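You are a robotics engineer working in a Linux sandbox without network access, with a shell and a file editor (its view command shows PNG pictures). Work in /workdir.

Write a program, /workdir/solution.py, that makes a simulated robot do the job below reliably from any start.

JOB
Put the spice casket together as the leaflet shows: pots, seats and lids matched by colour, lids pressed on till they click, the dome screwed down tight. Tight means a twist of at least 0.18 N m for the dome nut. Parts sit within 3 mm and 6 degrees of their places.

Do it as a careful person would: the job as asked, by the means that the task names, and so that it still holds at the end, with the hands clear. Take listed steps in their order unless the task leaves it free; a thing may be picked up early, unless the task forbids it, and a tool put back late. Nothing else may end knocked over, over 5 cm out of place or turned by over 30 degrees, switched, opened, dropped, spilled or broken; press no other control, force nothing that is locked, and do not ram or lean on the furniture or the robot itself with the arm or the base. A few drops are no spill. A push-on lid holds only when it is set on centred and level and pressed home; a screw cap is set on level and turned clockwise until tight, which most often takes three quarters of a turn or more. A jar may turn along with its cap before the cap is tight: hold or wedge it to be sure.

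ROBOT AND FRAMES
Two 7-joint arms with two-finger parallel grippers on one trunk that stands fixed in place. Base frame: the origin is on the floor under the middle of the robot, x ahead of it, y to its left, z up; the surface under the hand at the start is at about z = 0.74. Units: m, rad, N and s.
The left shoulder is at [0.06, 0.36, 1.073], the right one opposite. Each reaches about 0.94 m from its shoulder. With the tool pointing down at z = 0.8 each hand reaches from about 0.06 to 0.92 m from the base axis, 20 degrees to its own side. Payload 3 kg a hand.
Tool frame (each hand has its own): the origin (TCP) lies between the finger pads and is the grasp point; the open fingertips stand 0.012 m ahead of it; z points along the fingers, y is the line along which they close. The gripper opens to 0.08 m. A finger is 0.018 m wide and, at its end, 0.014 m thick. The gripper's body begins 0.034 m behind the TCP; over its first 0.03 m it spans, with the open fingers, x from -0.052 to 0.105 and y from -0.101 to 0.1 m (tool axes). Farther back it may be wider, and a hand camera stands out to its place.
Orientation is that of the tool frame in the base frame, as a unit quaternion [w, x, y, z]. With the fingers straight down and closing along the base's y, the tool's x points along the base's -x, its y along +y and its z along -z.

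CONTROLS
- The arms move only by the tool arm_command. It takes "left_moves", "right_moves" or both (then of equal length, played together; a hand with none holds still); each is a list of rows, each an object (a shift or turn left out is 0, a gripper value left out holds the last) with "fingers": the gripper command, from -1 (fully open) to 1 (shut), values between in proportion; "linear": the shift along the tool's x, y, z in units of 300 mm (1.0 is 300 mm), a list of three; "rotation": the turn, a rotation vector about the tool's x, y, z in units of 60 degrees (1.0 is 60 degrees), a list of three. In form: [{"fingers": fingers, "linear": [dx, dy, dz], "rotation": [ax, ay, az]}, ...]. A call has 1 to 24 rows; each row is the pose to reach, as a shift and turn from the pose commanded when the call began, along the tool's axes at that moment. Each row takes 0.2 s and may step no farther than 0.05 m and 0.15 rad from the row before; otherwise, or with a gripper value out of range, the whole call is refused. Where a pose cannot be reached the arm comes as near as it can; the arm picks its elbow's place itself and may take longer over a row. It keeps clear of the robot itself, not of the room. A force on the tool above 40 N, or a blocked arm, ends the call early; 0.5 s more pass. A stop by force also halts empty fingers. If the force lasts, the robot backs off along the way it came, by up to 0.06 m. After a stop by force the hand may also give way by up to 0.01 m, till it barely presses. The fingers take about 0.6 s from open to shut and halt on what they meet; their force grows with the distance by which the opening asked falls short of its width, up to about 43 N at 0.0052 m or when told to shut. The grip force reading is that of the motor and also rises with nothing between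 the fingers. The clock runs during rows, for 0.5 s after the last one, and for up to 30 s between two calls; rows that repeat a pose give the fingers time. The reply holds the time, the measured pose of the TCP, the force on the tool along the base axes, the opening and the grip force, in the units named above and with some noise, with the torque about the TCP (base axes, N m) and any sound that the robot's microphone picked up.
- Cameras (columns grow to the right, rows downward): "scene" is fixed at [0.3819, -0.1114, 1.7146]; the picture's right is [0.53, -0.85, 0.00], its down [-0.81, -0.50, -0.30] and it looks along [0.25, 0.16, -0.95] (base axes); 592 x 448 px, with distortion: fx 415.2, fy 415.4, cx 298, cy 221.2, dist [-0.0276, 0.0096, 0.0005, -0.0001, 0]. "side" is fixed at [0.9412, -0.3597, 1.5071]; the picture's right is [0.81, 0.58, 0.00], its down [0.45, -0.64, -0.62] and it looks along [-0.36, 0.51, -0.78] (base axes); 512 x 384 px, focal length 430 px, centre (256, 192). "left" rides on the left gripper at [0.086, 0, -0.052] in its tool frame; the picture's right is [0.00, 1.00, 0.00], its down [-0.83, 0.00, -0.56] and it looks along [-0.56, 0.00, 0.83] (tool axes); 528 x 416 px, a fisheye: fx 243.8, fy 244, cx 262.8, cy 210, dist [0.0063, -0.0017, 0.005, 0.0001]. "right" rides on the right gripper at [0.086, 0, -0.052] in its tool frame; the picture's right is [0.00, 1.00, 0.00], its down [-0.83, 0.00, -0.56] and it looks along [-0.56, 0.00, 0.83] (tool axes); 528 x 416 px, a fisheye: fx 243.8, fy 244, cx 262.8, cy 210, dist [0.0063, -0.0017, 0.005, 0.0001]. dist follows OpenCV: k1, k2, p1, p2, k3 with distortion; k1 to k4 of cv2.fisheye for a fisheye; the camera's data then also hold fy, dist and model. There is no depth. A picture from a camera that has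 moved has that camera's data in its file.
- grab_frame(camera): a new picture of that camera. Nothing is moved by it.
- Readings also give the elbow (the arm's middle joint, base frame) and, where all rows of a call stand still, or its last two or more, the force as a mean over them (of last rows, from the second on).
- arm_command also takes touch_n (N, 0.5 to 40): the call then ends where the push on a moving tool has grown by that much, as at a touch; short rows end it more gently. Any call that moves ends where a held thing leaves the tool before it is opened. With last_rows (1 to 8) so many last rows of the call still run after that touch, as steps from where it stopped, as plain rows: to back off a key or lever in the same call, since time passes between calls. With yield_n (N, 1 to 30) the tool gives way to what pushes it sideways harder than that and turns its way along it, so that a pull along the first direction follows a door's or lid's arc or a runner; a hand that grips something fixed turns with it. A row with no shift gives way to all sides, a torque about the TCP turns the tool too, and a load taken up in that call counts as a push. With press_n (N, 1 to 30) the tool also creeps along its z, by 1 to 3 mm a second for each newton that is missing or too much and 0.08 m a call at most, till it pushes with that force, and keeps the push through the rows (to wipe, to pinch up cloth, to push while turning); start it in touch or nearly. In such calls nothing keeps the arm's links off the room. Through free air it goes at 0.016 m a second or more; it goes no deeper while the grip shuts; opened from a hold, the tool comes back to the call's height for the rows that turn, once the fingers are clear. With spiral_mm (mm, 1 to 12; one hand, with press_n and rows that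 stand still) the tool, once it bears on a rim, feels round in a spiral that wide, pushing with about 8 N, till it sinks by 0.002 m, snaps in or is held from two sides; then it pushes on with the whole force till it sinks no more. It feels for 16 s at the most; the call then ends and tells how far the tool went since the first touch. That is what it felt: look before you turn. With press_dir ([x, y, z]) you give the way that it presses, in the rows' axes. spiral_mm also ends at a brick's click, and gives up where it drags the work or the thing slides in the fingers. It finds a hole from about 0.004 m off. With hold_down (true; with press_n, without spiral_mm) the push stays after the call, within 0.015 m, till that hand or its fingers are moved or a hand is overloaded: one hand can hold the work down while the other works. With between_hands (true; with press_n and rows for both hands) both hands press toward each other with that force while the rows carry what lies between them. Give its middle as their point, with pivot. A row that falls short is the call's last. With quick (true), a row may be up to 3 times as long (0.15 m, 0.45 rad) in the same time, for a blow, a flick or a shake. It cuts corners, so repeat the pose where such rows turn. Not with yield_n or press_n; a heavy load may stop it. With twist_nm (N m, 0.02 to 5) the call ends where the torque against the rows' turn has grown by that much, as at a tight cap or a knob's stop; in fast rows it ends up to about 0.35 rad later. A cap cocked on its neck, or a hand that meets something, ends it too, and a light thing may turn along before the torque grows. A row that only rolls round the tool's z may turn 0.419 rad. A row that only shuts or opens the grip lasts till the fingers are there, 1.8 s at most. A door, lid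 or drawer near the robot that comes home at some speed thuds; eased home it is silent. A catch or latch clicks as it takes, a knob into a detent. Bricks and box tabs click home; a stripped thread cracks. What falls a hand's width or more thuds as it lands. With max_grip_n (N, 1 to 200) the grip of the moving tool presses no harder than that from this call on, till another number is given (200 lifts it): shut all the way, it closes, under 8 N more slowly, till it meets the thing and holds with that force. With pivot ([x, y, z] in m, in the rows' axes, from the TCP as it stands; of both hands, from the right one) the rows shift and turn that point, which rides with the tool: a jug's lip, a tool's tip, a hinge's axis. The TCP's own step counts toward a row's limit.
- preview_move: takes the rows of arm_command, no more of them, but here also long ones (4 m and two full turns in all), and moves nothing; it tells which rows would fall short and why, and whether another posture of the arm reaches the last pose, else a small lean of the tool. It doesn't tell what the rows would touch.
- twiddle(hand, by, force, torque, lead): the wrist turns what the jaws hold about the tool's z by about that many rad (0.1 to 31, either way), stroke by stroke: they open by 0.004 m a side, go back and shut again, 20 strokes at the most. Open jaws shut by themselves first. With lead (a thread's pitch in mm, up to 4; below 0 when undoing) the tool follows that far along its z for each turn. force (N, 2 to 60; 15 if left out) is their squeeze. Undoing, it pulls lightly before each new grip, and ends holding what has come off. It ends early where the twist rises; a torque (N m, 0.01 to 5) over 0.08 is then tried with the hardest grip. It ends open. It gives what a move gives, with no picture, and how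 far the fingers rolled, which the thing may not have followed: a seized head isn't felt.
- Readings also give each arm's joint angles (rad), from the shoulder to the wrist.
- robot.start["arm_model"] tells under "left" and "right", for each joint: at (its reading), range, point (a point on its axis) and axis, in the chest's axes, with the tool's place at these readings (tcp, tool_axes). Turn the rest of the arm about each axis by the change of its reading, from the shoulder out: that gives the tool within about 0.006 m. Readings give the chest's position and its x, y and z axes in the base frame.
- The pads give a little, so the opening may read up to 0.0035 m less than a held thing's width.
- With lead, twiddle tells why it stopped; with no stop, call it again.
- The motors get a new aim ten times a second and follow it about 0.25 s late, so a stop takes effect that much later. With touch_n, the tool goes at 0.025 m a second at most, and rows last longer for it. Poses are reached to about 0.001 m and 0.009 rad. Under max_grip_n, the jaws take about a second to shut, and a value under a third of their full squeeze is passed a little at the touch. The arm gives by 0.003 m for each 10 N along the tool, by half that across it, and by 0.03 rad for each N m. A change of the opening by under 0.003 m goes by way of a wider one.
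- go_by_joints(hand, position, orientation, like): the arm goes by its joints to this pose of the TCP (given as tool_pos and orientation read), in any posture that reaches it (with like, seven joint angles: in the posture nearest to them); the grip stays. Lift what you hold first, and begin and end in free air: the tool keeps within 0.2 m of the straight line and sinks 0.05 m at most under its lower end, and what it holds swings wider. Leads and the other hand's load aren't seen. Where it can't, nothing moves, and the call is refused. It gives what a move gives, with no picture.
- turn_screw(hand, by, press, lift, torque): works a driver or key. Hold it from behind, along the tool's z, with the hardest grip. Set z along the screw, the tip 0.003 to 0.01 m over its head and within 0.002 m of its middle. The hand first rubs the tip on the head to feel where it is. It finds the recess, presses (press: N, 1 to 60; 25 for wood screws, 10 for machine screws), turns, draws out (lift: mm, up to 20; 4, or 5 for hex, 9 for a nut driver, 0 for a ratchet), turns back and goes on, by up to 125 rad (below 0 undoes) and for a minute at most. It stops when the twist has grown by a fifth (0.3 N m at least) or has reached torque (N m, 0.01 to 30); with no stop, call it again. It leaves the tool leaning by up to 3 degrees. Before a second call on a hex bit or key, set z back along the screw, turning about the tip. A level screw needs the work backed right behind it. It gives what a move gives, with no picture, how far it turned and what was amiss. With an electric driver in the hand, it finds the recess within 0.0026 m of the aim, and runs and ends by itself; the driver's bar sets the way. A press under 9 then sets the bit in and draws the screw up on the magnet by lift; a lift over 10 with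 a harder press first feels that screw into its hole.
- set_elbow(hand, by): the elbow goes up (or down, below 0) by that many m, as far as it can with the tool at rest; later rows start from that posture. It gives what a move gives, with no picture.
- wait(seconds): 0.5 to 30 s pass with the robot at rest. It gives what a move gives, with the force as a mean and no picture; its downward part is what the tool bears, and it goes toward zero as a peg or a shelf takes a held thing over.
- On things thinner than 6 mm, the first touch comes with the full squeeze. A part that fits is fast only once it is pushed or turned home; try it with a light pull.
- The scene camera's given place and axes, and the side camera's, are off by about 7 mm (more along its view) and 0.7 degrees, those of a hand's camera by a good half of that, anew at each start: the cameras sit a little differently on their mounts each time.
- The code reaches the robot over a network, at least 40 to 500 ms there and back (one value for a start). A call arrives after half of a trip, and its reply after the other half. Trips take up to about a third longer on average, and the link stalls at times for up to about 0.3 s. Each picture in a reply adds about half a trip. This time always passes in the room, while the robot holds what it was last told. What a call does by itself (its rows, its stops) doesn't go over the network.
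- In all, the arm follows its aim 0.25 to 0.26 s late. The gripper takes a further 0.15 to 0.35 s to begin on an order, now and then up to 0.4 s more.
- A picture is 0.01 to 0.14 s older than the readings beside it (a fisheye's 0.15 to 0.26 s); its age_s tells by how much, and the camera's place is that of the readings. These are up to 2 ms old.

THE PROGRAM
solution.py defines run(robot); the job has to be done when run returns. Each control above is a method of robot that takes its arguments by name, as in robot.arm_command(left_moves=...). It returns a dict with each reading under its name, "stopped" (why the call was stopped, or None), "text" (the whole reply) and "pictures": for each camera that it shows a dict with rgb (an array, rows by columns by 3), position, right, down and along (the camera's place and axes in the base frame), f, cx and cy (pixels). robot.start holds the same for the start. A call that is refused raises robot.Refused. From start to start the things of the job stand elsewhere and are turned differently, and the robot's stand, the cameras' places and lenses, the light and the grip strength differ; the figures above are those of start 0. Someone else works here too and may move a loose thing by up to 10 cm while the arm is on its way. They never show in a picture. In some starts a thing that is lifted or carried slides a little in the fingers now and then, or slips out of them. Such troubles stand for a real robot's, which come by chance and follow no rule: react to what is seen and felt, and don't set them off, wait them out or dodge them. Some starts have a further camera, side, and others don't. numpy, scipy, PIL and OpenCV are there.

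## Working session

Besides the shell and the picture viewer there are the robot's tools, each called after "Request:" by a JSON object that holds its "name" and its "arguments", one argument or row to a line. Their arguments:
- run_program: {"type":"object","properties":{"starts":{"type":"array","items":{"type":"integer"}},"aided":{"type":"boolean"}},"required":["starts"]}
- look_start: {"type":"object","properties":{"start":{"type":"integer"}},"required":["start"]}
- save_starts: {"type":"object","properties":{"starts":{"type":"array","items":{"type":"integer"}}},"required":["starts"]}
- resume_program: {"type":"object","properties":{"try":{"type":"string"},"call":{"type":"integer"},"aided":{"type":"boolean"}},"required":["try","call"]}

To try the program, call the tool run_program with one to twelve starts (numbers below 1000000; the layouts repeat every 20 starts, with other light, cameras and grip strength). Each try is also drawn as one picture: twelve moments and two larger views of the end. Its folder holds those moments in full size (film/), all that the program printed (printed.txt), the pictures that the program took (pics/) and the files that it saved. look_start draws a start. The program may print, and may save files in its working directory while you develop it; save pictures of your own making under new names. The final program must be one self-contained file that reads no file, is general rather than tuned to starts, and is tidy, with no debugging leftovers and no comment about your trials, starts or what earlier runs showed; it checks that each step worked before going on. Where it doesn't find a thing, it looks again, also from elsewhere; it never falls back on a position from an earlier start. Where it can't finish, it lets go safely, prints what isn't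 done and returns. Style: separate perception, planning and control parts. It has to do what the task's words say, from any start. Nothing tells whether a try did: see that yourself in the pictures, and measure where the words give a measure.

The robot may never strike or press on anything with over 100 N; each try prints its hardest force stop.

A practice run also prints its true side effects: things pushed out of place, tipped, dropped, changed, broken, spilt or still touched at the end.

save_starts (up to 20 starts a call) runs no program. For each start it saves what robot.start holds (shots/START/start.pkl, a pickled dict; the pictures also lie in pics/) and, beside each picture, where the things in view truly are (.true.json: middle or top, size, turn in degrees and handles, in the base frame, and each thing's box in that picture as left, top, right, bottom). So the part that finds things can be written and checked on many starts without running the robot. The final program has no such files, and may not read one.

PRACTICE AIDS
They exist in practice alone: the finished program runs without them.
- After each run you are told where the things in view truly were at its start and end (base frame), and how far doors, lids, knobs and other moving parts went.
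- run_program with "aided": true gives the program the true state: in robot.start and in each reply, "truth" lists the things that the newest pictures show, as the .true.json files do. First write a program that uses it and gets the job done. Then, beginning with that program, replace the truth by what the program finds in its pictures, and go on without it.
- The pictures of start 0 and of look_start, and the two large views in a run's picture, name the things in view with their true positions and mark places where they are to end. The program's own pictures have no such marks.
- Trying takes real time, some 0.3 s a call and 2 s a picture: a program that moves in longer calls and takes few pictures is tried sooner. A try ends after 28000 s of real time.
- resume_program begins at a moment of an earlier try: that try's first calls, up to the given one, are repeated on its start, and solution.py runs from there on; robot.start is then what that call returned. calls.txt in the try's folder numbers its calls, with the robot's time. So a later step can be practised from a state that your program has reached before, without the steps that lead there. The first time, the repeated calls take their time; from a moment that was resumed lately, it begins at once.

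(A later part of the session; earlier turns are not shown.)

```bash
cd /workdir && cat src/b_see.py src/b_sef.py
```

```text
# ======================================================================================
# Perception
# ======================================================================================

class View:
    """One picture of a hand's fisheye camera, with its pose and its maps of materials."""

    def __init__(self, picture, tool_pose, opening, time):
        self.rgb = np.asarray(picture["rgb"])
        u, _, vt = np.linalg.svd(np.column_stack([picture["right"], picture["down"], picture["along"]]))
        self.given_place, self.given_axes = np.array(picture["position"], float), u @ vt
        self.place, self.axes = self.given_place, self.given_axes
        self.focal = np.array([picture["f"], picture.get("fy", picture["f"])])
        self.centre = np.array([picture["cx"], picture["cy"]])
        self.bend = np.r_[np.asarray(picture["dist"], float)[3::-1], 1.0]
        self.given_pose = self.tool_pose = tool_pose
        self.opening, self.time = opening, time
        self.open = self._open_pixels()
        self.maps = None

    def develop(self, calibration):
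        """Correct the camera's pose and sort the pixels into materials."""
        self.place = self.given_place + self.given_axes @ calibration.mount[:3]
        self.axes = self.given_axes @ turn(calibration.mount[3:])
        self.place, self.tool_pose = self.place - UP * calibration.rise, self.given_pose.raised(-calibration.rise)
        self.open = self._open_pixels()
        self.maps = material_maps(self.rgb, calibration.board_rgb)
        return self

    def _image_radius(self, angle):
        return angle * np.polyval(self.bend, angle * angle)

    def project(self, points):
        q = (points - self.place) @ self.axes
        r = np.hypot(q[..., 0], q[..., 1]) + 1e-12
        scale = self._image_radius(np.minimum(np.arctan2(r, q[..., 2]), 1.6)) / r
        return q[..., :2] * scale[..., None] * self.focal + self.centre

    def camera_rays(self, pixels):
        m = (pixels - self.centre) / self.focal
        r = np.hypot(m[..., 0], m[..., 1]) + 1e-12
        angle = r
        for _ in range(6):
            angle = angle * r / self._image_radius(angle)
        return np.concatenate([m * (np.sin(angle) / r)[..., None], np.cos(angle)[..., None]], -1)

    def _open_pixels(self):
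        """The pixels that show the room: inside the lens's circle and not covered by the hand."""
        mask = np.zeros(self.rgb.shape[:2], np.uint8)
        cv2.circle(mask, tuple(int(c) for c in self.centre), int(1.1 * self.focal[0]), 1, -1)
        mask[:3] = mask[-3:] = mask[:, :3] = mask[:, -3:] = 0
        place, axes = self.tool_pose
        lattice = np.stack(np.meshgrid(*[np.linspace(0, 1, 4)] * 3), -1).reshape(-1, 3)
        palm = [((-0.021, y, -0.07), (0.023, y + 0.026, -0.033)) for y in np.arange(-0.104, 0.1, 0.026)]
        for lo, hi in np.r_[finger_boxes(self.opening), palm]:
            pixels = self.project(place + (lo + lattice * (hi - lo)) @ axes.T)
            cv2.fillConvexPoly(mask, cv2.convexHull(pixels.round().astype(np.int32)), 0)
        return cv2.erode(mask, np.ones((5, 5), np.uint8)) > 0

    @staticmethod
    def pick(image, pixels):
        """An image's values at the pixels nearest to these places."""
        return image[np.clip(pixels[..., 1] + 0.5, 0, image.shape[0] - 1).astype(int),
                     np.clip(pixels[..., 0] + 0.5, 0, image.shape[1] - 1).astype(int)]

    def cover(self, thing):
        """The pixels of a thing's outline, filled and a little widened."""
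        mask = np.zeros(self.open.shape, np.uint8)
        cv2.fillConvexPoly(mask, cv2.convexHull(self.project(thing.surface(0.01)).round().astype(np.int32)), 1)
        return cv2.dilate(mask, np.ones((7, 7), np.uint8)) > 0

    def shows(self, pixels):
        return self.pick(self.open, pixels)

    def materials(self, pixels):
        """How much each pixel looks like each material, from 0 to 1."""
        return self.pick(self.maps, pixels) / np.float32(255)

    @staticmethod
    def along(image, pixels):
        """An image's values at a two-dimensional array of places between the pixels."""
        pixels = pixels.astype(np.float32)
        return cv2.remap(image, pixels[..., 0], pixels[..., 1], cv2.INTER_LINEAR).astype(np.float32)


def material_maps(rgb, board_rgb):
    """Sort pixels by hue and saturation; the blue board's colour stands for the light and the camera."""
    level = np.log(rgb / board_rgb + 0.1).astype(np.float32)
    redness, blueness = level[..., 0] - level[..., 1] - 0.155, level[..., 2] - level[..., 1] + 0.19
    light = level.mean(-1)
    hue, saturation = np.degrees(np.arctan2(blueness, redness)), np.hypot(redness, blueness)

    def near(red, blue, inner, outer):
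        return ramp(np.hypot(redness - red, blueness - blue), outer, inner)

    def vivid(middle, spread, weak, strong):
        return ramp(np.abs((hue - middle + 180) % 360 - 180), spread + 12, spread - 12) * ramp(saturation, weak, strong)

    maps = {WOOD: near(0.175, -0.24, 0.06, 0.12) * ramp(light, -0.55, -0.35),
            BOARD: near(-0.155, 0.19, 0.06, 0.13) * ramp(light, -0.8, -0.55),
            BRASS: vivid(-72, 36, 0.36, 0.62),
            RED: vivid(3, 38, 0.25, 0.7),
            GREEN: vivid(-145, 38, 0.15, 0.55),
            BLUE: vivid(125, 50, 0.29, 0.55),
            WHITE: near(0, 0, 0.07, 0.2) * ramp(light, -0.5, -0.15),
            GREY: near(0.03, -0.05, 0.1, 0.22),
            MIRROR: np.zeros_like(light)}
    return (255 * np.stack([maps[m] for m in sorted(maps)], -1)).astype(np.uint8)


def board_colour(views):
    """The board's colour in this camera: of the two commonest tints, wood and board, the bluer one."""
    pixels = np.vstack([v.rgb[v.open][::5] for v in views]).astype(float)
    level = np.log(pixels + 8)
    tint = level[:, [0, 2]] - level[:, [1]]
    edges = np.arange(-1, 1.001, 0.01)
    counts = ndimage.gaussian_filter(np.histogram2d(*tint.T, bins=(edges, edges))[0], 2.5)
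    with_wood = counts * np.roll(counts, (-33, 43), (0, 1))
    peak = edges[list(np.unravel_index(with_wood.argmax(), counts.shape))]
    return np.median(pixels[np.linalg.norm(tint - peak, axis=1) < 0.06], 0)


# ---------------------------------------------------------------- camera mount from the pictures

def keypoints(view):
    grey = cv2.createCLAHE(2.0, (4, 4)).apply(cv2.cvtColor(view.rgb, cv2.COLOR_RGB2GRAY))
    sift = cv2.SIFT_create(1500, contrastThreshold=0.015, enable_precise_upscale=True)
    points, words = sift.detectAndCompute(grey, view.open.astype(np.uint8))
    return view.camera_rays(np.array([k.pt for k in points])), np.sqrt(words / (words.sum(1, keepdims=True) + 1e-6))


def match_features(views):
    """For each feature that two pictures share: the pictures' numbers and its ray in each camera."""
    found = [keypoints(v) for v in views]
    matches = []
    for i, (rays_i, words_i) in enumerate(found):
        for j, (rays_j, words_j) in enumerate(found[:i]):
            likeness = words_i @ words_j.T
            best = likeness.argmax(1)
            distance = np.sqrt(np.maximum(2 - 2 * np.partition(likeness, -2, axis=1)[:, -2:], 0))
            sure = (distance[:, 1] < 0.82 * distance[:, 0]) & (likeness.argmax(0)[best] == np.arange(len(best)))
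            matches.append((np.full(sure.sum(), i), np.full(sure.sum(), j), rays_i[sure], rays_j[best[sure]]))
    return [np.concatenate(column) for column in zip(*matches)]


@dataclass
class Calibration:
    mount: np.ndarray       # the camera's shift and turn on its mount, in its own axes
    rise: float             # how much higher than TABLE this arm finds the table
    board_rgb: np.ndarray


def calibrate(views):
    """Find the mount that makes rays to the same features meet; each picture gets a little slack."""
    i, j, rays_i, rays_j = match_features(views)
    given_axes, given_places = np.array([v.given_axes for v in views]), np.array([v.given_place for v in views])
    stiffness = np.r_[np.full(6, 0.01), np.tile(np.repeat([1.5e-4, 3e-4], 3), len(views))] ** -2.0
    unknown, each = np.zeros(len(stiffness)), np.arange(len(i))
    for gate in (20, 12, 8, 5, 3, 2, 1.5, 1.2, 1, 1, 1):
        errors = unknown[:6] + unknown[6:].reshape(-1, 6)
        axes = given_axes @ turn(errors[:, 3:])
        places = given_places + np.einsum("nij,nj->ni", given_axes, errors[:, :3])
        a, b = np.einsum("nij,nj->ni", axes[i], rays_i), np.einsum("nij,nj->ni", axes[j], rays_j)
        base, normal, cosine = places[j] - places[i], np.cross(a, b), (a * b).sum(1)
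        to_pixels = views[0].focal[0] / np.sqrt((np.cross(a, base) ** 2 + np.cross(b, base) ** 2).sum(1))
        miss = (normal * base).sum(1) * to_pixels
        depth = ((base * a).sum(1) - cosine * (base * b).sum(1)) / (1 - cosine ** 2 + 1e-9)
        points = places[i] + a * depth[:, None]
        good = (np.abs(miss) < gate) & (depth > 0.08) & (depth < 1) & (points[:, 2] > TABLE - 0.15)
        slope = np.zeros((len(i), len(views), 2, 3))
        slope[each, i] = np.stack([-normal, np.cross(a, np.cross(b, base))], 1) @ axes[i]
        slope[each, j] = np.stack([normal, np.cross(b, np.cross(base, a))], 1) @ axes[j]
        slope = np.c_[slope.sum(1).reshape(-1, 6), slope.reshape(len(i), -1)] * to_pixels[:, None]
        weight = good / (1 + (3 * miss / gate) ** 2) / 0.4 ** 2
        unknown -= np.linalg.solve((slope.T * weight) @ slope + np.diag(stiffness),
                                   (slope.T * weight) @ miss + stiffness * unknown)
    heights = np.sort(points[good & (cosine < 0.97), 2])
    crowd = np.searchsorted(heights, heights + 0.003) - np.arange(len(heights))
    table = np.median(heights[crowd.argmax():crowd.argmax() + crowd.max()])
    return Calibration(unknown[:6], table - TABLE, board_colour(views))


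# ---------------------------------------------------------------- fitting a shape to the pictures

def cast(things, origin, rays):
    """The distance to the first surface that each ray meets, and its material (-1 for none)."""
    depth, material = np.full(len(rays), np.inf), np.full(len(rays), -1)
    for thing in things:
        local_origin, local_rays = (origin - thing.foot) @ thing.axes, rays @ thing.axes
        for piece in thing.pieces:
            to_middle = piece.middle - local_origin
            near = np.flatnonzero((local_rays @ to_middle) ** 2 > to_middle @ to_middle - 1.01 * piece.extent ** 2)
            if not len(near):
                continue
            (x, y, z), (dx, dy, dz) = local_origin - piece.offset, local_rays[near].T[:, :, None]
            dr, dh = np.diff(piece.r), np.diff(piece.z)
            # Along a segment, at the fraction s, the ray's point lies at (px + s qx, py + s qy).
            t0, t1 = (piece.z[:-1] - z) / (dz + 1e-12), dh / (dz + 1e-12)
            px, py, qx, qy = x + t0 * dx, y + t0 * dy, t1 * dx, t1 * dy
            a, b = qx * qx + qy * qy - dr * dr, px * qx + py * qy - piece.r[:-1] * dr
            with np.errstate(invalid="ignore", divide="ignore"):
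                root = np.sqrt(b * b - a * (px * px + py * py - piece.r[:-1] ** 2))
                s = np.stack([(-b - root) / a, (-b + root) / a])
            t = t0 + s * t1
            t = np.where((s >= 0) & (s <= 1) & (t > 0), t, np.inf).min(0)
            segment, first = t.argmin(1), t.min(1)
            closer = first < depth[near]
            depth[near[closer]], material[near[closer]] = first[closer], piece.material[segment[closer]]
    return depth, material


def contour_points(thing, eye, spacing):
    """Points and tangents on the thing's circles and on its silhouette lines as seen from `eye`."""
    points, tangents = [], []
    for piece in thing.pieces:
        for r, z in zip(piece.r, piece.z):
            count = min(int(2 * np.pi * r / spacing), 60)
            ring = heading(np.linspace(0, 2 * np.pi, count, endpoint=False) + 0.1)
            points.append(piece.offset + r * ring + z * UP)
            tangents.append(ring[:, [1, 0, 2]] * [-1, 1, 0])
        local_eye = (eye - thing.foot) @ thing.axes - piece.offset
        for r, z, dr, dz in zip(piece.r, piece.z, np.diff(piece.r), np.diff(piece.z)):
            cosine = (r + dr / dz * (local_eye[2] - z)) / np.hypot(*local_eye[:2]) if dz else 1
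            count = min(int(np.hypot(dr, dz) / spacing + 0.5), 12)
            if abs(cosine) < 1 and count:
                s = (np.arange(count)[:, None] + 0.5) / count
                for side in heading(bearing(local_eye) + np.arccos(cosine) * np.array([-1, 1])):
                    points.append(piece.offset + (r + s * dr) * side + (z + s * dz) * UP)
                    tangents.append(np.tile(dr * side + dz * UP, (count, 1)))
    return thing.point(np.vstack(points)), np.vstack(tangents) @ thing.axes.T


def match_edges(thing, view, others, search):
    """Find the thing's visible borders between materials in a picture, within `search` pixels.

    Borders that the other things would show anyway are left out. Returns each border point, its normal
    (pixels per metre), how far along the normal the picture shows that border (pixels), and how clear
    it is there (0 to 1).
    """
    pixel = np.linalg.norm(thing.middle - view.place) / view.focal[0]
    points, tangents = contour_points(thing, view.place, 3.5 * pixel)
    shown = view.shows(view.project(points))
    sight = points[shown] - view.place
    distance = np.linalg.norm(sight, axis=1)
    across = unit(np.cross(sight, tangents[shown])) * distance[:, None] / view.focal[0]

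    def both_sides(things, pixels):
        rays = unit(np.vstack([sight - pixels * across, sight + pixels * across]))
        return (result.reshape(2, -1) for result in cast(things, view.place, rays))

    depth, material = both_sides([thing], 0.01)
    border = (material[0] != material[1]) & (depth.min(0) > distance - 0.002)
    sight, distance, across = sight[border], distance[border], across[border]
    (own_depth, own), (other_depth, other) = both_sides([thing], 1.4), both_sides(others, 1.4)
    material = np.where(own_depth < other_depth, own, other)
    border = ((material[0] != material[1]) & (other_depth.min(0) > distance - 0.001)
              & ((material >= 0) & (material != MIRROR)).any(0) & (material != other).any(0))
    points, across, material = view.place + sight[border], across[border], material[:, border]
    if not len(points):
        return np.zeros((0, 3)), np.zeros((0, 3)), np.zeros(0), np.zeros(0)

    offsets = np.arange(-search - 3, search + 3.25, 0.5)
    middle = view.project(points)
    lines = middle[:, None] + offsets[:, None] * (view.project(points + across) - middle)[:, None]
    maps, each = view.along(view.maps, lines) / 255, np.arange(len(points))
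    side = maps[each, :, material[1]] - maps[each, :, material[0]]
    step = (side[:, 9:-3] - side[:, 3:-9]) * view.shows(lines[:, 9:-3]) * view.shows(lines[:, 3:-9])
    best = (step * np.exp(-0.7 * (offsets[6:-6] / search) ** 2)).argmax(1)
    clarity = np.clip(step[each, best], 0, 1)

    # The border lies halfway between the colours on its two sides.
    window = best[:, None] + 6 + np.arange(-4, 5)
    colours = view.along(view.rgb, lines)[each[:, None], window]
    colours -= 0.7 * colours.mean(-1, keepdims=True)
    change = colours[:, -2:].mean(1) - colours[:, :2].mean(1)
    rise = np.maximum(np.einsum("nkc,nc->nk", np.diff(colours, axis=1), change), 1e-6) ** 2
    shift = (rise * (offsets[window[:, :-1]] + 0.25)).sum(1) / rise.sum(1)
    return points, across / (across ** 2).sum(1, keepdims=True), shift, clarity


def patches(thing, view, others):
    """Points that fill the thing's picture and a margin round it, and its material at each (-1 beside it)."""
    sight = thing.middle - view.place
    disc = level_grid((-1, -1), (1.01, 1.01), 1 / 8).reshape(-1, 3)
    disc = disc[np.linalg.norm(disc, axis=1) <= 1] * (np.hypot(thing.radius, thing.height / 2) + 0.006)
    rays = unit(sight + disc @ swing(UP, unit(sight)).T)
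    depth, material = cast([thing], view.place, rays)
    depth = np.where(material < 0, np.linalg.norm(sight), depth)
    seen = (cast(others, view.place, rays)[0] > depth) & (material != MIRROR)
    return view.place + rays[seen] * depth[seen, None], material[seen]


def wrong_colour(thing, views, others):
    """Whether the pictures clearly show another paint than the thing's own where its paint should be."""
    paint, amounts = COLOURS[thing.colour], 0
    for view in views:
        points, material = patches(thing, view, others)
        pixels = view.project(points[material == paint])
        amounts += view.materials(pixels[view.shows(pixels)]).sum(0)
    return amounts[list(COLOURS.values())].max() > 2 * amounts[paint] + 8


FREE = np.array([0.02, 0.02, 0.01, 0.4, 0.4, 0.4])
STANDING = np.array([0.02, 0.02, 1e-6, 1e-6, 1e-6, 0.4])
IN_PLACE = np.array([0.001, 0.001, 1e-6, 1e-6, 1e-6, 1e-6])
IN_HAND = np.array([0.001, 0.0003, 0.003, 0.01, 0.1, 0.01])
NUT_IN_HAND = np.array([0.001, 0.0003, 0.003, 0.01, 0.02, 0.01])


def fit(thing, views, others=(), freedom=FREE, frame=None, searches=(7, 4, 2.5, 2.5)):
    """Move the thing until its borders lie on those in the pictures.

    `freedom` says how far it may be expected to shift along and turn about the axes of `frame`:
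    a pose, or else the base's axes through the thing's middle.
    """
    others = [o for o in others if o.name != thing.name]
    moved = np.zeros(6)
    for search in searches:
        points, normals, shift, clarity = map(np.concatenate, zip(*(match_edges(thing, v, others, search)
                                                                    for v in views)))
        pivot, axes = frame or (thing.middle, np.eye(3))
        slope = np.c_[normals @ axes, np.cross(points - pivot, normals) @ axes]
        step = np.zeros(6)
        for scale in np.geomspace(search, max(0.5, search / 5), 6):
            weight = ramp(clarity, 0.15, 0.6) / (1 + ((shift - slope @ step) / scale) ** 2) ** 2
            step = np.linalg.solve((slope.T * weight) @ slope + np.diag(freedom ** -2.0),
                                   (slope.T * weight) @ shift - moved / freedom ** 2)
        moved += step
        rotation = turn(axes @ step[3:])
        thing = thing.at(pivot + axes @ step[:3] + rotation @ (thing.foot - pivot), rotation @ thing.axes)
        thing.support = np.sum((clarity > 0.3) & (np.abs(shift - slope @ step) < 1.2)) / (len(shift) + 10)
    if thing.kind == "dome":    # its grey outline is lost before a grey background
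        thing.support *= 1.25
    elif thing.colour and wrong_colour(thing, views, others):
        thing.support = 0.0
    return thing


# ---------------------------------------------------------------- finding things

def votes(views, points):
    """How much the pictures agree that each point shows each material."""
    total, count = 0, 1e-3
    for view in views:
        pixels = view.project(points)
        weight = (view.shows(pixels) / ((points - view.place) ** 2).sum(-1))[..., None].astype(np.float32)
        total, count = total + weight * view.materials(pixels), count + weight
    return total / count


@dataclass
class Board:
    centre: np.ndarray
    axes: np.ndarray
    half: np.ndarray

    def depth(self, points):
        """How far inside the board's edge the points lie, seen from above; below 0 outside."""
        return (self.half - np.abs((points - self.centre) @ self.axes)[..., :2]).min(-1)

    def floor(self, points):
        return TABLE + BOARD_THICKNESS * (self.depth(points) > 0)

    def on_floor(self, points):
        return points + UP * (self.floor(points) - points[..., 2])[..., None]

    def surroundings(self, margin, step):
        """A grid of points on the board and on the table round it."""
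        return self.on_floor(self.centre + level_grid(-self.half - margin, self.half + margin, step) @ self.axes.T)


def find_board(views):
    grid = level_grid((0.25, -0.7), (1.1, 0.8), 0.003) + UP * (TABLE + BOARD_THICKNESS)
    blue = ndimage.binary_opening(votes(views, grid)[..., BOARD] > 0.4, iterations=3)
    patches, count = ndimage.label(blue)
    sizes = np.bincount(patches.ravel(), minlength=2)[1:]
    if sizes.max() * 0.003 ** 2 < 0.05:
        return None
    centre, size, degrees = cv2.minAreaRect(grid[patches == sizes.argmax() + 1][:, :2].astype(np.float32))
    return Board(np.r_[centre, TABLE], turn(UP * np.radians(degrees)), np.array(size) / 2 + BOARD_RIM)


def signs_of(thing):
    """What gives a thing away from afar: (material, its height, how widely it is spread)."""
    if thing.kind == "dome" or thing.covered:
        return [(BRASS, 0.080 + DOME_HOME * thing.covered, 0.009), (GREY, 0.040, 0.040)]
    if thing.kind == "dish":
        return [(material, 0.010, 0.040) for material in [BRASS, *COLOURS.values()]]
    materials = [BRASS] if thing.kind == "nut" else [BRASS, COLOURS[thing.colour]]
    return [(material, thing.height / 2, 0.6 * thing.radius) for material in materials]


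def likely_spots(thing, views, others, board, count):
    step = 0.005
    grid = board.surroundings(0.26, step)
    shares = {height: votes(views, grid + UP * height) for _, height, _ in signs_of(thing)}
    vacant = np.ones(grid.shape[:2], bool)
    for other in others:
        vacant &= np.linalg.norm((grid - other.middle)[..., :2], axis=-1) > other.radius + 0.004
    score = np.prod([ndimage.gaussian_filter(shares[height][..., material] * vacant, spread / step)
                     for material, height, spread in signs_of(thing)], 0)
    bare = votes(views, grid)[..., [WOOD, BOARD]].sum(-1)
    score *= (0.02 + ndimage.gaussian_filter(np.where(vacant, bare, 0.5), 1.5 * thing.radius / step)) ** 2
    peaks = vacant & (score == ndimage.maximum_filter(score, 7)) & (score > 0.03 * score.max())
    return grid[peaks][np.argsort(-score[peaks])[:count]]


def stray_brass(views, things, board, count):
    """Places on the floor where the pictures show brass that none of these things accounts for."""
    grid = board.surroundings(0.3, 0.01)
    points, total, seen = grid + UP * 0.012, 0, 8
    for view in views:
        telling = ~np.any([~view.open] + [view.cover(thing) for thing in things], 0)
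        pixels = view.project(points)
        weight = view.pick(telling, pixels) / ((points - view.place) ** 2).sum(-1)
        total += weight * view.pick(cv2.blur(view.maps[..., BRASS] * telling, (5, 5)), pixels) / 255
        seen += weight
    score = ndimage.gaussian_filter(total / seen, 1)
    peaks = (score == ndimage.maximum_filter(score, 9)) & (score > 0.1)
    return grid[peaks][np.argsort(-score[peaks])[:count]]


def spots_in_dish(thing, views, dish, count):
    """Places in and over the dish where the thing's paint shows and nothing known accounts for it."""
    step, paint = 0.005, COLOURS[thing.colour]
    grid = dish.foot + level_grid((-0.09, -0.09), (0.091, 0.091), step)[:, :, None] + np.outer(np.arange(2, 17), UP * step)
    total, seen = 0, 1
    for view in views:
        pixels, sight = view.project(grid), grid - view.place
        depth, material = (a.reshape(grid.shape[:3]) for a in cast([dish], view.place, unit(sight).reshape(-1, 3)))
        telling = view.shows(pixels) & (depth > np.linalg.norm(sight, axis=-1)) & (material != paint)
        total, seen = total + telling * view.materials(pixels)[..., paint], seen + telling
    score = ndimage.gaussian_filter((total / seen) ** 2, 0.4 * thing.radius / step, mode="constant")
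    peaks = (score == ndimage.maximum_filter(score, 5)) & (score > 0.1 * score.max())
    return grid[peaks][np.argsort(-score[peaks])[:count]]


def likeness(thing, view, others, shifts):
    """How well the picture shows the thing's patches of material, for each of these shifts of it."""
    points, material = patches(thing, view, others)
    pixels = view.project(points + shifts[:, None])
    maps, shown = view.materials(pixels), view.shows(pixels)
    own = [m for m in np.unique(material) if m >= 0]
    beside = 1 - (maps[..., own].max(-1, initial=0) + maps[..., COLOURS.get(thing.colour, BRASS)]) / 2
    value = np.where(material < 0, beside, maps[:, np.arange(len(material)), material])
    return sum(((value * shown)[:, material == m].sum(1) + 0.6) / (shown[:, material == m].sum(1) + 2)
               for m in np.unique(material)) / max(len(np.unique(material)), 1) + np.zeros(len(shifts))


RESTING_TILTS = {"dome": (0, 11, 24), "pot": (0, 30, 90, 180), "lid": (0, 30, 140), "nut": (0, 48, 90, 138)}


def tilted(degrees):
    """Attitudes that lean by each of these angles, in ten directions where that makes a difference."""
    return [turn(heading(way) * np.radians(tilt))
            for tilt in degrees for way in (np.arange(0, 2 * np.pi, np.pi / 5) if tilt % 180 else [0.0])]


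def attitudes(thing, toppled):
    """The ways in which a thing may stand or lie on the floor."""
    if thing.kind == "dish" and not thing.covered:
        return [turn(UP * yaw) for yaw in np.arange(0, 2 * np.pi, np.pi / 8)]
    if not toppled or thing.kind == "dish":
        return [np.eye(3)]
    return tilted(RESTING_TILTS[thing.kind])


def best_views(thing, views, count):
    """The nearest pictures that show the thing."""
    points = thing.surface(thing.radius)
    worth = [view.shows(view.project(points)).mean() ** 2 / np.linalg.norm(view.place - thing.middle) for view in views]
    return [views[i] for i in np.argsort(worth)[::-1][:count]]


def best_matches(guesses, shifts, views, others, count):
    """Shift each guess to where it looks likeliest, and fit the best few. The matches may be poor."""
    scored = []
    for guess in guesses:
        score = np.mean([likeness(guess, view, others, shifts) for view in best_views(guess, views, 4)], 0)
        scored.append((score.max(), guess.at(guess.foot + shifts[score.argmax()])))
    return [fit(guess, best_views(guess, views, 6), others, searches=(7, 7, 4, 2.5, 2.5))
            for _, guess in sorted(scored, key=lambda pair: -pair[0])[:count]]


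def search_floor(thing, views, others, board, toppled):
    """Look for the thing all over the board and round it."""
    reach = min(thing.radius, 0.024)
    shifts = level_grid((-reach, -reach), (reach + 1e-6, reach + 1e-6), reach / 6).reshape(-1, 3)
    spots = likely_spots(thing, views, others, board, 2 if thing.kind == "dish" else 5)
    if toppled and thing.radius < 0.03:      # its paint may be out of sight
        spots = np.r_[spots, stray_brass(views, others, board, 2)]
    guesses = [thing.resting(spot, axes) for spot in spots for axes in attitudes(thing, toppled)]
    return best_matches(guesses, shifts, views, others, 4 if toppled else 2)


def search_dish(thing, views, others, dish):
    """Look for a pot or a lid that has fallen into the dish."""
    shifts = (level_grid((-0.015, -0.015), (0.016, 0.016), 0.005)[:, :, None] + np.outer(np.arange(-2, 3), UP * 0.005))
    guesses = [thing.centred(spot, axes) for spot in spots_in_dish(thing, views, dish, 2)
               for axes in tilted((0, 30, 60, 90) if thing.kind == "pot" else (0, 30, 60, 90, 130))]
    return best_matches(guesses, shifts.reshape(-1, 3), views, others, 6)


def find_clutter(views, things, board):
    """Points on whatever else stands about: the space through which no picture shows the floor."""
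    step = 0.007
    grid = board.surroundings(0.26, step)
    sights = []
    for view in views:
        bare = cv2.blur(view.maps[..., WOOD] + view.maps[..., BOARD], (3, 3)) > 130
        free_to = np.where(bare, 9, 0).astype(np.float32)
        for thing in things:
            behind = np.linalg.norm(thing.middle - view.place) + np.hypot(thing.radius, thing.height / 2) + 0.005
            free_to = np.maximum(free_to, view.cover(thing) * np.float32(behind))
        sights.append(free_to * view.open)
    heights = np.arange(0.012, 0.11, step)
    solid = np.zeros((*grid.shape[:2], len(heights)), bool)
    standing = np.ones(grid.shape[:2], bool)
    for k, height in enumerate(heights):
        points = grid[standing] + UP * height
        seen_through = sum(view.pick(free_to, view.project(points)) > np.linalg.norm(points - view.place, axis=1)
                           for view, free_to in zip(views, sights))
        standing[standing] = seen_through < 2
        solid[..., k] = standing
    skin = solid & ~ndimage.binary_erosion(np.pad(solid, ((1, 1), (1, 1), (1, 0)), "edge"))[1:-1, 1:-1, 1:]
    i, j, k = np.nonzero(skin)
    return grid[i, j] + UP * heights[k, None]
```

```bash
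cd /workdir && cat dev/t_nut.py; for s in 110 103 109; do echo == $s; grep -E "TRACK|SEE nut|TAKE|PRINT|DROP|ASIDE" runs/024_start$s/log.txt | cut -c1-150 ; done | head -n 190
```

```text
def run(robot):
    rng = np.random.default_rng(int(np.asarray(robot.start['pictures']['left']['rgb']).sum())); _RNG[0] = rng
    _JOB[0] = job = Assembler(_Spy(robot))
    try:
        job.survey(); sc, P = job.scene, job.planner; drop = True; tries = 0; cycles = 0
        while _CLOCK[0] < 1000 and tries < 14:
            name = 'nut'
            try:
                job.look_for([name]); th = sc.loose[name]; c = P.grasp(th, job.arm and job.arm.side)
                if not c.pose: c = P.rough_grasp(th); _log('ROUGH')
                tries += 1
                if not c.pose: _print(name, 'no grasp'); del sc.loose[name]; continue
                if not job.take(c): continue
                if th.tilt > 0.2: job.set_aside(); continue
                _print(round(_CLOCK[0]), 'upright after', tries, 'tries; true tilt', _TRUTH[name]['tilt']); tries = 0
                for _ in range(20):
                    spot = sc.board.centre + [rng.uniform(-0.15, -0.02), rng.uniform(-0.3, -0.15), 0.08]
                    g = Pose(spot, hand_axes(rng.uniform(-1, 1), rng.choice([-0.7, 0.5])))
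                    if np.isfinite(job.arm.reach.strain(g)): break
                job.go(g); job.arm.open(0.06); job.grip = sc.held = None; _log('DROP'); job.recover()
            except (Trouble, robot.Refused) as e:
                _print(round(_CLOCK[0]), name, 'trouble', str(e)[:90]); _log('PRINT', e); job.attempt(job.recover)
        _print('end; tries', tries)
    except (Exception, KeyboardInterrupt): _log(traceback.format_exc()); _print(traceback.format_exc()[-700:])
    pickle.dump(_VIEWS, open('log.pkl', 'wb'))
    pickle.dump({s: a.calibration and vars(a.calibration) for s, a in job.arms.items()}, open('cal.pkl', 'wb'))
== 110
  74.8 SEE nut [572.9 -74.5 754.8] tilt 0.0 sup 0.92 | err [-0.1  0.5 -0.2] true tilt 0 (#72)
  74.8 TAKE nut right cost 4.2 direct False pitch -0.00 z [ -0.   0. -10.] cpu 34
 114.0 SEE nut [573.1 -74.1 754.8] tilt 0.0 sup 0.87 | err [ 0.1  0.9 -0.2] true tilt 0 (#80)
 124.0 DROP
 127.5 SEE nut [607.  -41.  768.4] tilt 48.0 sup 0.77 | err [-2.  -2.   0.4] true tilt 9 (#90)
 127.5 TAKE nut left cost 5.4 direct False pitch 0.40 z [ 4.   3.4 -8.5] cpu 38
 145.6 SEE nut [609.8 -40.1 766.8] tilt 0.0 sup 0.78 | err [ 0.8 -1.1 -1.2] true tilt 9 (#101)
 145.6 TAKE nut left cost 4.7 direct False pitch 0.12 z [ 1.1 -0.5 -9.9] cpu 41
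 158.7 SEE nut [610.1 -39.5 766.8] tilt 0.0 sup 0.69 | err [ 1.1 -0.5 -1.2] true tilt 9 (#109)
 170.3 DROP
 173.8 SEE nut [ 556.4 -121.6  751.1] tilt 138.0 sup 0.72 | err [ 0.4  0.4 -1.9] true tilt 138 (#120)
 173.8 TAKE nut left cost 12.6 direct False pitch -2.20 z [-2.1  0.5 -9.8] cpu 46
 187.3 SEE nut [ 574.3 -135.   752.2] tilt 123.3 sup 0.81 | err [ 0.3 -1.  -0.8] true tilt 138 (#128)
 196.8 TRACK [0. 0. 0.] nut [ 574.3 -135.   752.2] tilt 123.3 sup 0.81 | err [-12.7   8.   -0.8] true tilt 138 (#130)
 196.8 TAKE nut left cost 12.9 direct False pitch -2.10 z [-1.  -0.7 -9.9] cpu 55
 207.3 SEE nut [ 582.9 -141.5  751.1] tilt 138.0 sup 0.62 | err [-4.1  1.5 -0.9] true tilt 137 (#138)
 211.7 TRACK [-0.1 -0.4 -0. ] nut [ 582.3 -143.3  751.1] tilt 138.0 sup 0.50 | err [-4.7 -0.3 -0.9] true tilt 137 (#140)
 211.7 TAKE nut left cost 13.6 direct False pitch -2.40 z [  0.1   0.5 -10. ] cpu 58
 223.8 SEE nut [ 587.6 -143.4  751.5] tilt 138.0 sup 0.66 | err [ 0.6 -0.4 -0.5] true tilt 137 (#148)
 228.0 TRACK [0. 0. 0.] nut [ 587.6 -143.4  751.5] tilt 138.0 sup 0.66 | err [ 0.6 -0.4 -0.5] true tilt 137 (#150)
 228.0 TAKE nut left cost 5.8 direct False pitch -2.43 z [  0.   0. -10.] cpu 63
 241.1 SEE nut [ 586.7 -144.6  751.5] tilt 138.0 sup 0.73 | err [-0.3 -1.6 -0.5] true tilt 137 (#158)
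 244.6 TRACK [0. 0. 0.] nut [ 586.7 -144.6  751.5] tilt 138.0 sup 0.73 | err [-0.3 -1.6 -0.5] true tilt 137 (#160)
 248.6 PRINT the hand met something beside the nut
 251.9 TAKE nut left cost 5.8 direct False pitch -2.50 z [  0.   0. -10.] cpu 68
 264.2 SEE nut [ 586.7 -144.7  751.5] tilt 138.0 sup 0.70 | err [-0.3 -1.7 -0.5] true tilt 137 (#175)
 268.0 TRACK [0. 0. 0.] nut [ 586.7 -144.7  751.5] tilt 138.0 sup 0.70 | err [-0.3 -1.7 -0.5] true tilt 137 (#177)
 273.4 ASIDE
 286.2 SEE nut [506.4 -95.3 753.8] tilt 90.0 sup 0.71 | err [ 0.4 -0.3 -0.2] true tilt 90 (#192)
 286.2 TAKE nut left cost 9.8 direct False pitch -1.40 z [-0.5 -1.7 -9.9] cpu 73
 297.4 SEE nut [506.1 -96.  753.8] tilt 90.0 sup 0.75 | err [ 0.1 -1.  -0.2] true tilt 90 (#200)
 301.5 TRACK [0. 0. 0.] nut [506.1 -96.  753.8] tilt 90.0 sup 0.75 | err [ 0.1 -1.  -0.2] true tilt 90 (#202)
 307.9 ASIDE
 321.4 SEE nut [506.3 -87.8 756.4] tilt 48.0 sup 0.83 | err [ 0.3 -0.8  0.4] true tilt 48 (#220)
 321.4 TAKE nut left cost 4.1 direct False pitch -0.80 z [  0.1  -0.4 -10. ] cpu 78
 332.9 SEE nut [505.6 -88.2 756.4] tilt 48.0 sup 0.67 | err [-0.4 -1.2  0.4] true tilt 48 (#228)
 339.3 ASIDE
 350.8 SEE nut [501.2 -90.3 754.8] tilt 0.0 sup 0.65 | err [ 0.2 -0.3 -0.2] true tilt 0 (#243)
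 350.8 TAKE nut left cost 4.0 direct False pitch -0.00 z [ -0.  -0. -10.] cpu 81
 361.6 SEE nut [501.3 -90.3 754.8] tilt 0.0 sup 0.82 | err [ 0.3 -0.3 -0.2] true tilt 0 (#251)
 375.3 DROP
 378.8 SEE nut [ 625.8 -141.   765.8] tilt 90.0 sup 0.63 | err [-5.2 -6.   0.8] true tilt 138 (#262)
 378.8 TAKE nut left cost 11.5 direct False pitch -1.50 z [ 1.2 -0.2 -9.9] cpu 87
 392.7 SEE nut [ 627.4 -135.3  768.5] tilt 48.0 sup 0.67 | err [-3.6 -0.3  3.5] true tilt 138 (#270)
 392.7 TAKE nut left cost 4.7 direct False pitch -0.55 z [ 2.6 -1.1 -9.6] cpu 90
 405.4 SEE nut [ 632.3 -135.5  763.5] tilt 138.0 sup 0.75 | err [ 1.3 -0.5 -1.5] true tilt 138 (#278)
 409.2 TRACK [0. 0. 0.] nut [ 632.3 -135.5  763.5] tilt 138.0 sup 0.75 | err [ 1.3 -0.5 -1.5] true tilt 138 (#280)
 409.2 TAKE nut left cost 13.7 direct False pitch 1.80 z [-3.7 -4.3 -8.2] cpu 93
 424.0 SEE nut [ 631.6 -135.3  763.1] tilt 138.0 sup 0.72 | err [ 0.6 -0.3 -1.9] true tilt 138 (#289)
 427.5 TRACK [0. 0. 0.] nut [ 631.6 -135.3  763.1] tilt 138.0 sup 0.72 | err [ 0.6 -0.3 -1.9] true tilt 138 (#291)
 432.9 ASIDE
 446.0 SEE nut [503.  -88.3 751.1] tilt 138.0 sup 0.61 | err [-0.  -0.3 -2.9] true tilt 90 (#307)
 446.0 TAKE nut left cost 12.4 direct False pitch -2.20 z [-2.1 -0.5 -9.8] cpu 99
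 461.4 SEE nut [503.2 -90.2 756.5] tilt 48.0 sup 0.75 | err [ 0.2 -2.2  2.5] true tilt 90 (#315)
 461.4 TAKE nut left cost 4.1 direct False pitch -0.80 z [ -0.3   0.5 -10. ] cpu 102
 472.4 SEE nut [503.8 -88.1 753.2] tilt 90.0 sup 0.80 | err [ 0.8 -0.1 -0.8] true tilt 90 (#323)
 476.4 TRACK [0. 0. 0.] nut [503.8 -88.1 753.2] tilt 90.0 sup 0.80 | err [ 0.8 -0.1 -0.8] true tilt 90 (#325)
 476.4 TAKE nut left cost 5.5 direct False pitch -1.30 z [-2.3 -1.5 -9.6] cpu 104
 484.2 SEE nut [503.  -88.4 753.2] tilt 90.0 sup 0.80 | err [ 0.  -0.4 -0.8] true tilt 90 (#333)
 488.1 TRACK [0. 0. 0.] nut [503.  -88.4 753.2] tilt 90.0 sup 0.80 | err [ 0.  -0.4 -0.8] true tilt 90 (#335)
 494.4 ASIDE
 499.4 PRINT the left arm was stopped: stopped in row 20 (left hand): the held thing left the tool; the commanded pose is now the measured one
 523.2 SEE nut [433.8 176.3 753.2] tilt 90.0 sup 0.88 | err [ 0.8 -0.7 -0.8] true tilt 90 (#358)
 523.2 TAKE nut left cost 6.2 direct False pitch -1.30 z [-2.7  0.5 -9.6] cpu 114
 533.5 SEE nut [433.2 175.8 753.2] tilt 90.0 sup 0.76 | err [ 0.2 -1.2 -0.8] true tilt 90 (#366)
 537.4 TRACK [0. 0. 0.] nut [433.2 175.8 753.2] tilt 90.0 sup 0.76 | err [ 0.2 -1.2 -0.8] true tilt 90 (#368)
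 542.9 PRINT the hand met something beside the nut
 546.2 TAKE nut left cost 9.7 direct False pitch -1.40 z [-1.7  0.8 -9.8] cpu 117
 555.2 SEE nut [433.4 175.6 753.2] tilt 90.0 sup 0.74 | err [ 0.4 -1.4 -0.8] true tilt 90 (#384)
 558.7 TRACK [0. 0. 0.] nut [433.4 175.6 753.2] tilt 90.0 sup 0.74 | err [ 0.4 -1.4 -0.8] true tilt 90 (#386)
 563.1 ASIDE
 609.0 SEE nut [498.5 314.5 754.8] tilt 0.0 sup 0.85 | err [ 0.5 -0.5 -0.2] true tilt 0 (#417)
 609.0 TAKE nut left cost 4.1 direct False pitch -0.00 z [  0.  -0. -10.] cpu 127
 621.0 SEE nut [498.6 314.4 754.8] tilt 0.0 sup 0.84 | err [ 0.6 -0.6 -0.2] true tilt 0 (#425)
 636.4 DROP
 639.9 SEE nut [ 515.5 -113.8  751.1] tilt 138.0 sup 0.80 | err [-0.5  0.2 -1.9] true tilt 138 (#437)
 639.9 TAKE nut right cost 12.6 direct False pitch -2.30 z [-0.2  1.1 -9.9] cpu 131
 656.4 SEE nut [ 519.2 -137.5  751.5] tilt 138.0 sup 0.67 | err [-0.8  0.5 -1.5] true tilt 138 (#447)
 661.5 TRACK [ 0.2 -1.6 -0. ] nut [ 520.  -145.7  751.5] tilt 138.0 sup 0.64 | err [-1.   0.3 -1.5] true tilt 138 (#449)
 667.5 ASIDE
 679.6 SEE nut [505.8 -87.4 752. ] tilt 90.0 sup 0.73 | err [-0.2  0.6 -2. ] true tilt 90 (#466)
 679.6 TAKE nut right cost 9.9 direct False pitch -1.50 z [  0.    0.7 -10. ] cpu 137
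 690.5 SEE nut [505.8 -86.4 752. ] tilt 90.0 sup 0.64 | err [-0.2  1.6 -2. ] true tilt 90 (#474)
 694.1 TRACK [0. 0. 0.] nut [505.8 -86.4 752. ] tilt 90.0 sup 0.64 | err [-0.2  1.6 -2. ] true tilt 90 (#476)
 699.6 ASIDE
 712.9 SEE nut [506.5 -72.5 756.4] tilt 48.0 sup 0.77 | err [ 4.5 -2.5  0.4] true tilt 49 (#492)
 712.9 TAKE nut right cost 4.1 direct False pitch -0.80 z [ -0.1   0.4 -10. ] cpu 141
 722.9 SEE nut [501.5 -69.2 756.5] tilt 48.0 sup 0.76 | err [-0.5  0.8  0.5] true tilt 48 (#500)
 722.9 TAKE nut right cost 4.1 direct False pitch -0.80 z [  0.6   0.4 -10. ] cpu 143
 734.3 SEE nut [502.5 -69.6 756.5] tilt 48.0 sup 0.72 | err [0.5 0.4 0.5] true tilt 48 (#508)
 742.1 ASIDE
 753.7 SEE nut [502.6 -88.6 754.8] tilt 0.0 sup 0.66 | err [-0.4  0.4 -0.2] true tilt 0 (#524)
 753.7 TAKE nut right cost 4.0 direct False pitch -0.00 z [  0.   0. -10.] cpu 147
 767.1 SEE nut [502.3 -88.6 754.8] tilt 0.0 sup 0.81 | err [-0.7  0.4 -0.2] true tilt 0 (#533)
 777.3 PRINT the right arm was stopped: stopped in row 8 (right hand): the held thing left the tool; the commanded pose is now the measured one
 780.8 SEE nut [493.2 -82.4 754.8] tilt 0.0 sup 0.67 | err [-0.8  1.6 -0.2] true tilt 0 (#544)
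 780.8 TAKE nut right cost 4.0 direct False pitch -0.00 z [  0.  -0. -10.] cpu 150
 792.1 SEE nut [493.5 -82.8 754.8] tilt 0.0 sup 0.82 | err [-0.5  1.2 -0.2] true tilt 0 (#552)
 805.6 DROP
 809.0 SEE nut [ 638.6 -100.6  765.8] tilt 90.0 sup 0.77 | err [ 0.6 -0.6 -0.2] true tilt 90 (#564)
 809.0 TAKE nut right cost 13.5 direct False pitch 0.00 z [-0.7 -0.8 -9.9] cpu 154
 819.8 SEE nut [ 638.6 -100.2  765.8] tilt 90.0 sup 0.70 | err [ 0.6 -0.2 -0.2] true tilt 90 (#572)
 823.5 TRACK [0. 0. 0.] nut [ 638.6 -100.2  765.8] tilt 90.0 sup 0.70 | err [ 0.6 -0.2 -0.2] true tilt 90 (#574)
 829.0 ASIDE
 840.3 SEE nut [504.9 -83.  753.8] tilt 90.0 sup 0.65 | err [ 0.9 -0.  -0.2] true tilt 90 (#589)
 840.3 TAKE nut right cost 5.4 direct False pitch -1.20 z [-2.7  2.5 -9.3] cpu 161
 855.2 SEE nut [503.8 -83.1 753.8] tilt 90.0 sup 0.83 | err [-0.2 -0.1 -0.2] true tilt 90 (#597)
 858.7 TRACK [0. 0. 0.] nut [503.8 -83.1 753.8] tilt 90.0 sup 0.83 | err [-0.2 -0.1 -0.2] true tilt 90 (#599)
 864.3 ASIDE
 881.5 SEE nut [504.5 -95.2 754.8] tilt 0.0 sup 0.73 | err [-0.5  0.8 -0.2] true tilt 0 (#616)
 881.5 TAKE nut right cost 4.0 direct False pitch -0.00 z [  0.  -0. -10.] cpu 164
 895.2 SEE nut [504.2 -94.9 754.8] tilt 0.0 sup 0.79 | err [-0.8  1.1 -0.2] true tilt 0 (#625)
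 908.2 DROP
 930.6 SEE nut [ 571.  -115.   754.8] tilt 0.0 sup 0.80 | err [-0.   0.  -0.2] true tilt 0 (#650)
 930.6 TAKE nut right cost 4.1 direct False pitch -0.00 z [  0.   0. -10.] cpu 172
 941.1 SEE nut [ 570.4 -115.1  754.8] tilt 0.0 sup 0.86 | err [-0.6 -0.1 -0.2] true tilt 0 (#658)
 955.5 DROP
 958.8 SEE nut [ 612.9 -109.1  766.8] tilt 0.0 sup 0.78 | err [-0.1  0.9 -0.2] true tilt 0 (#669)
 958.8 TAKE nut right cost 4.3 direct False pitch -0.20 z [ 0.  -2.  -9.8] cpu 176
 972.2 SEE nut [ 611.9 -109.6  766.8] tilt 0.0 sup 0.81 | err [-1.1  0.4 -0.2] true tilt 0 (#677)
 982.2 DROP
1272.2 PRINT not found: nut
    _print(round(_CLOCK[0]), name, 'trouble', str(e)[:90]); _log('PRINT', e); job.attempt(job.recover)
== 103
  90.0 SEE nut [ 768.8 -214.8  754.8] tilt 0.0 sup 0.87 | err [-0.2  0.2 -0.2] true tilt 0 (#72)
  90.0 TAKE nut right cost 4.2 direct False pitch -0.00 z [ -0.  -0. -10.] cpu 43
 130.3 SEE nut [ 768.7 -215.2  754.8] tilt 0.0 sup 0.80 | err [-0.3 -0.2 -0.2] true tilt 0 (#80)
 145.1 DROP
 450.9 PRINT not found: nut
 753.7 SEE nut [ 466.4 -227.6  756.5] tilt 48.0 sup 0.62 | err [-3.6  3.4  0.5] true tilt 137 (#352)
1074.5 PRINT not found: nut
== 109
  88.8 SEE nut [479.9  43.1 754.8] tilt 0.0 sup 0.92 | err [-0.1  0.1 -0.2] true tilt 0 (#72)
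  88.8 TAKE nut right cost 4.0 direct False pitch -0.00 z [  0.   0. -10.] cpu 34
 128.2 SEE nut [479.9  42.6 754.8] tilt 0.0 sup 0.81 | err [-0.1 -0.4 -0.2] true tilt 0 (#80)
 144.5 DROP
 148.3 SEE nut [550.7 -57.4 766.8] tilt 0.0 sup 0.76 | err [-0.3 -0.4 -0.2] true tilt 0 (#91)
 148.3 TAKE nut right cost 5.3 direct False pitch -0.12 z [ 0.5 -1.1 -9.9] cpu 39
 160.9 SEE nut [550.5 -57.5 766.8] tilt 0.0 sup 0.76 | err [-0.5 -0.5 -0.2] true tilt 0 (#99)
 175.2 DROP
 179.0 SEE nut [ 433.2 -151.6  753.2] tilt 90.0 sup 0.74 | err [-0.8  0.4 -0.8] true tilt 90 (#109)
 179.0 TAKE nut right cost 5.9 direct False pitch -1.20 z [ 3.3 -1.6 -9.3] cpu 43
 191.4 SEE nut [ 434.1 -152.3  753.2] tilt 90.0 sup 0.73 | err [ 0.1 -0.3 -0.8] true tilt 90 (#117)
 195.5 TRACK [0. 0. 0.] nut [ 434.1 -152.3  753.2] tilt 90.0 sup 0.73 | err [ 0.1 -0.3 -0.8] true tilt 90 (#119)
 201.9 ASIDE
 218.9 SEE nut [ 412.1 -137.4  754.8] tilt 0.0 sup 0.67 | err [ 0.1 -0.4 -0.2] true tilt 0 (#135)
 218.9 TAKE nut right cost 4.2 direct False pitch -0.12 z [-1.  -0.6 -9.9] cpu 48
 234.9 SEE nut [ 412.5 -137.5  754.8] tilt 0.0 sup 0.88 | err [ 0.5 -0.5 -0.2] true tilt 0 (#144)
 247.5 DROP
 251.3 SEE nut [531.2 -36.3 768.5] tilt 48.0 sup 0.81 | err [ 1.2 -0.3  0.5] true tilt 48 (#155)
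 251.3 TAKE nut right cost 5.9 direct False pitch -0.80 z [ 0.2  1.4 -9.9] cpu 52
 265.8 SEE nut [529.9 -36.3 768.5] tilt 48.0 sup 0.78 | err [-0.1 -0.3  0.5] true tilt 48 (#163)
 274.1 ASIDE
 287.8 SEE nut [444.9 -45.2 754.8] tilt 0.0 sup 0.75 | err [-0.1 -0.2 -0.2] true tilt 0 (#178)
 287.8 TAKE nut right cost 4.0 direct False pitch -0.00 z [ -0.   0. -10.] cpu 56
 300.1 SEE nut [445.  -45.  754.8] tilt 0.0 sup 0.86 | err [ 0.   0.  -0.2] true tilt 0 (#186)
 314.6 DROP
 620.3 PRINT not found: nut
 699.3 PRINT the left arm was stopped: stopped in row 16 (left hand): the force on the tool passed its limit at 40 N (the readings are from after the 
1031.3 PRINT not found: nut
```

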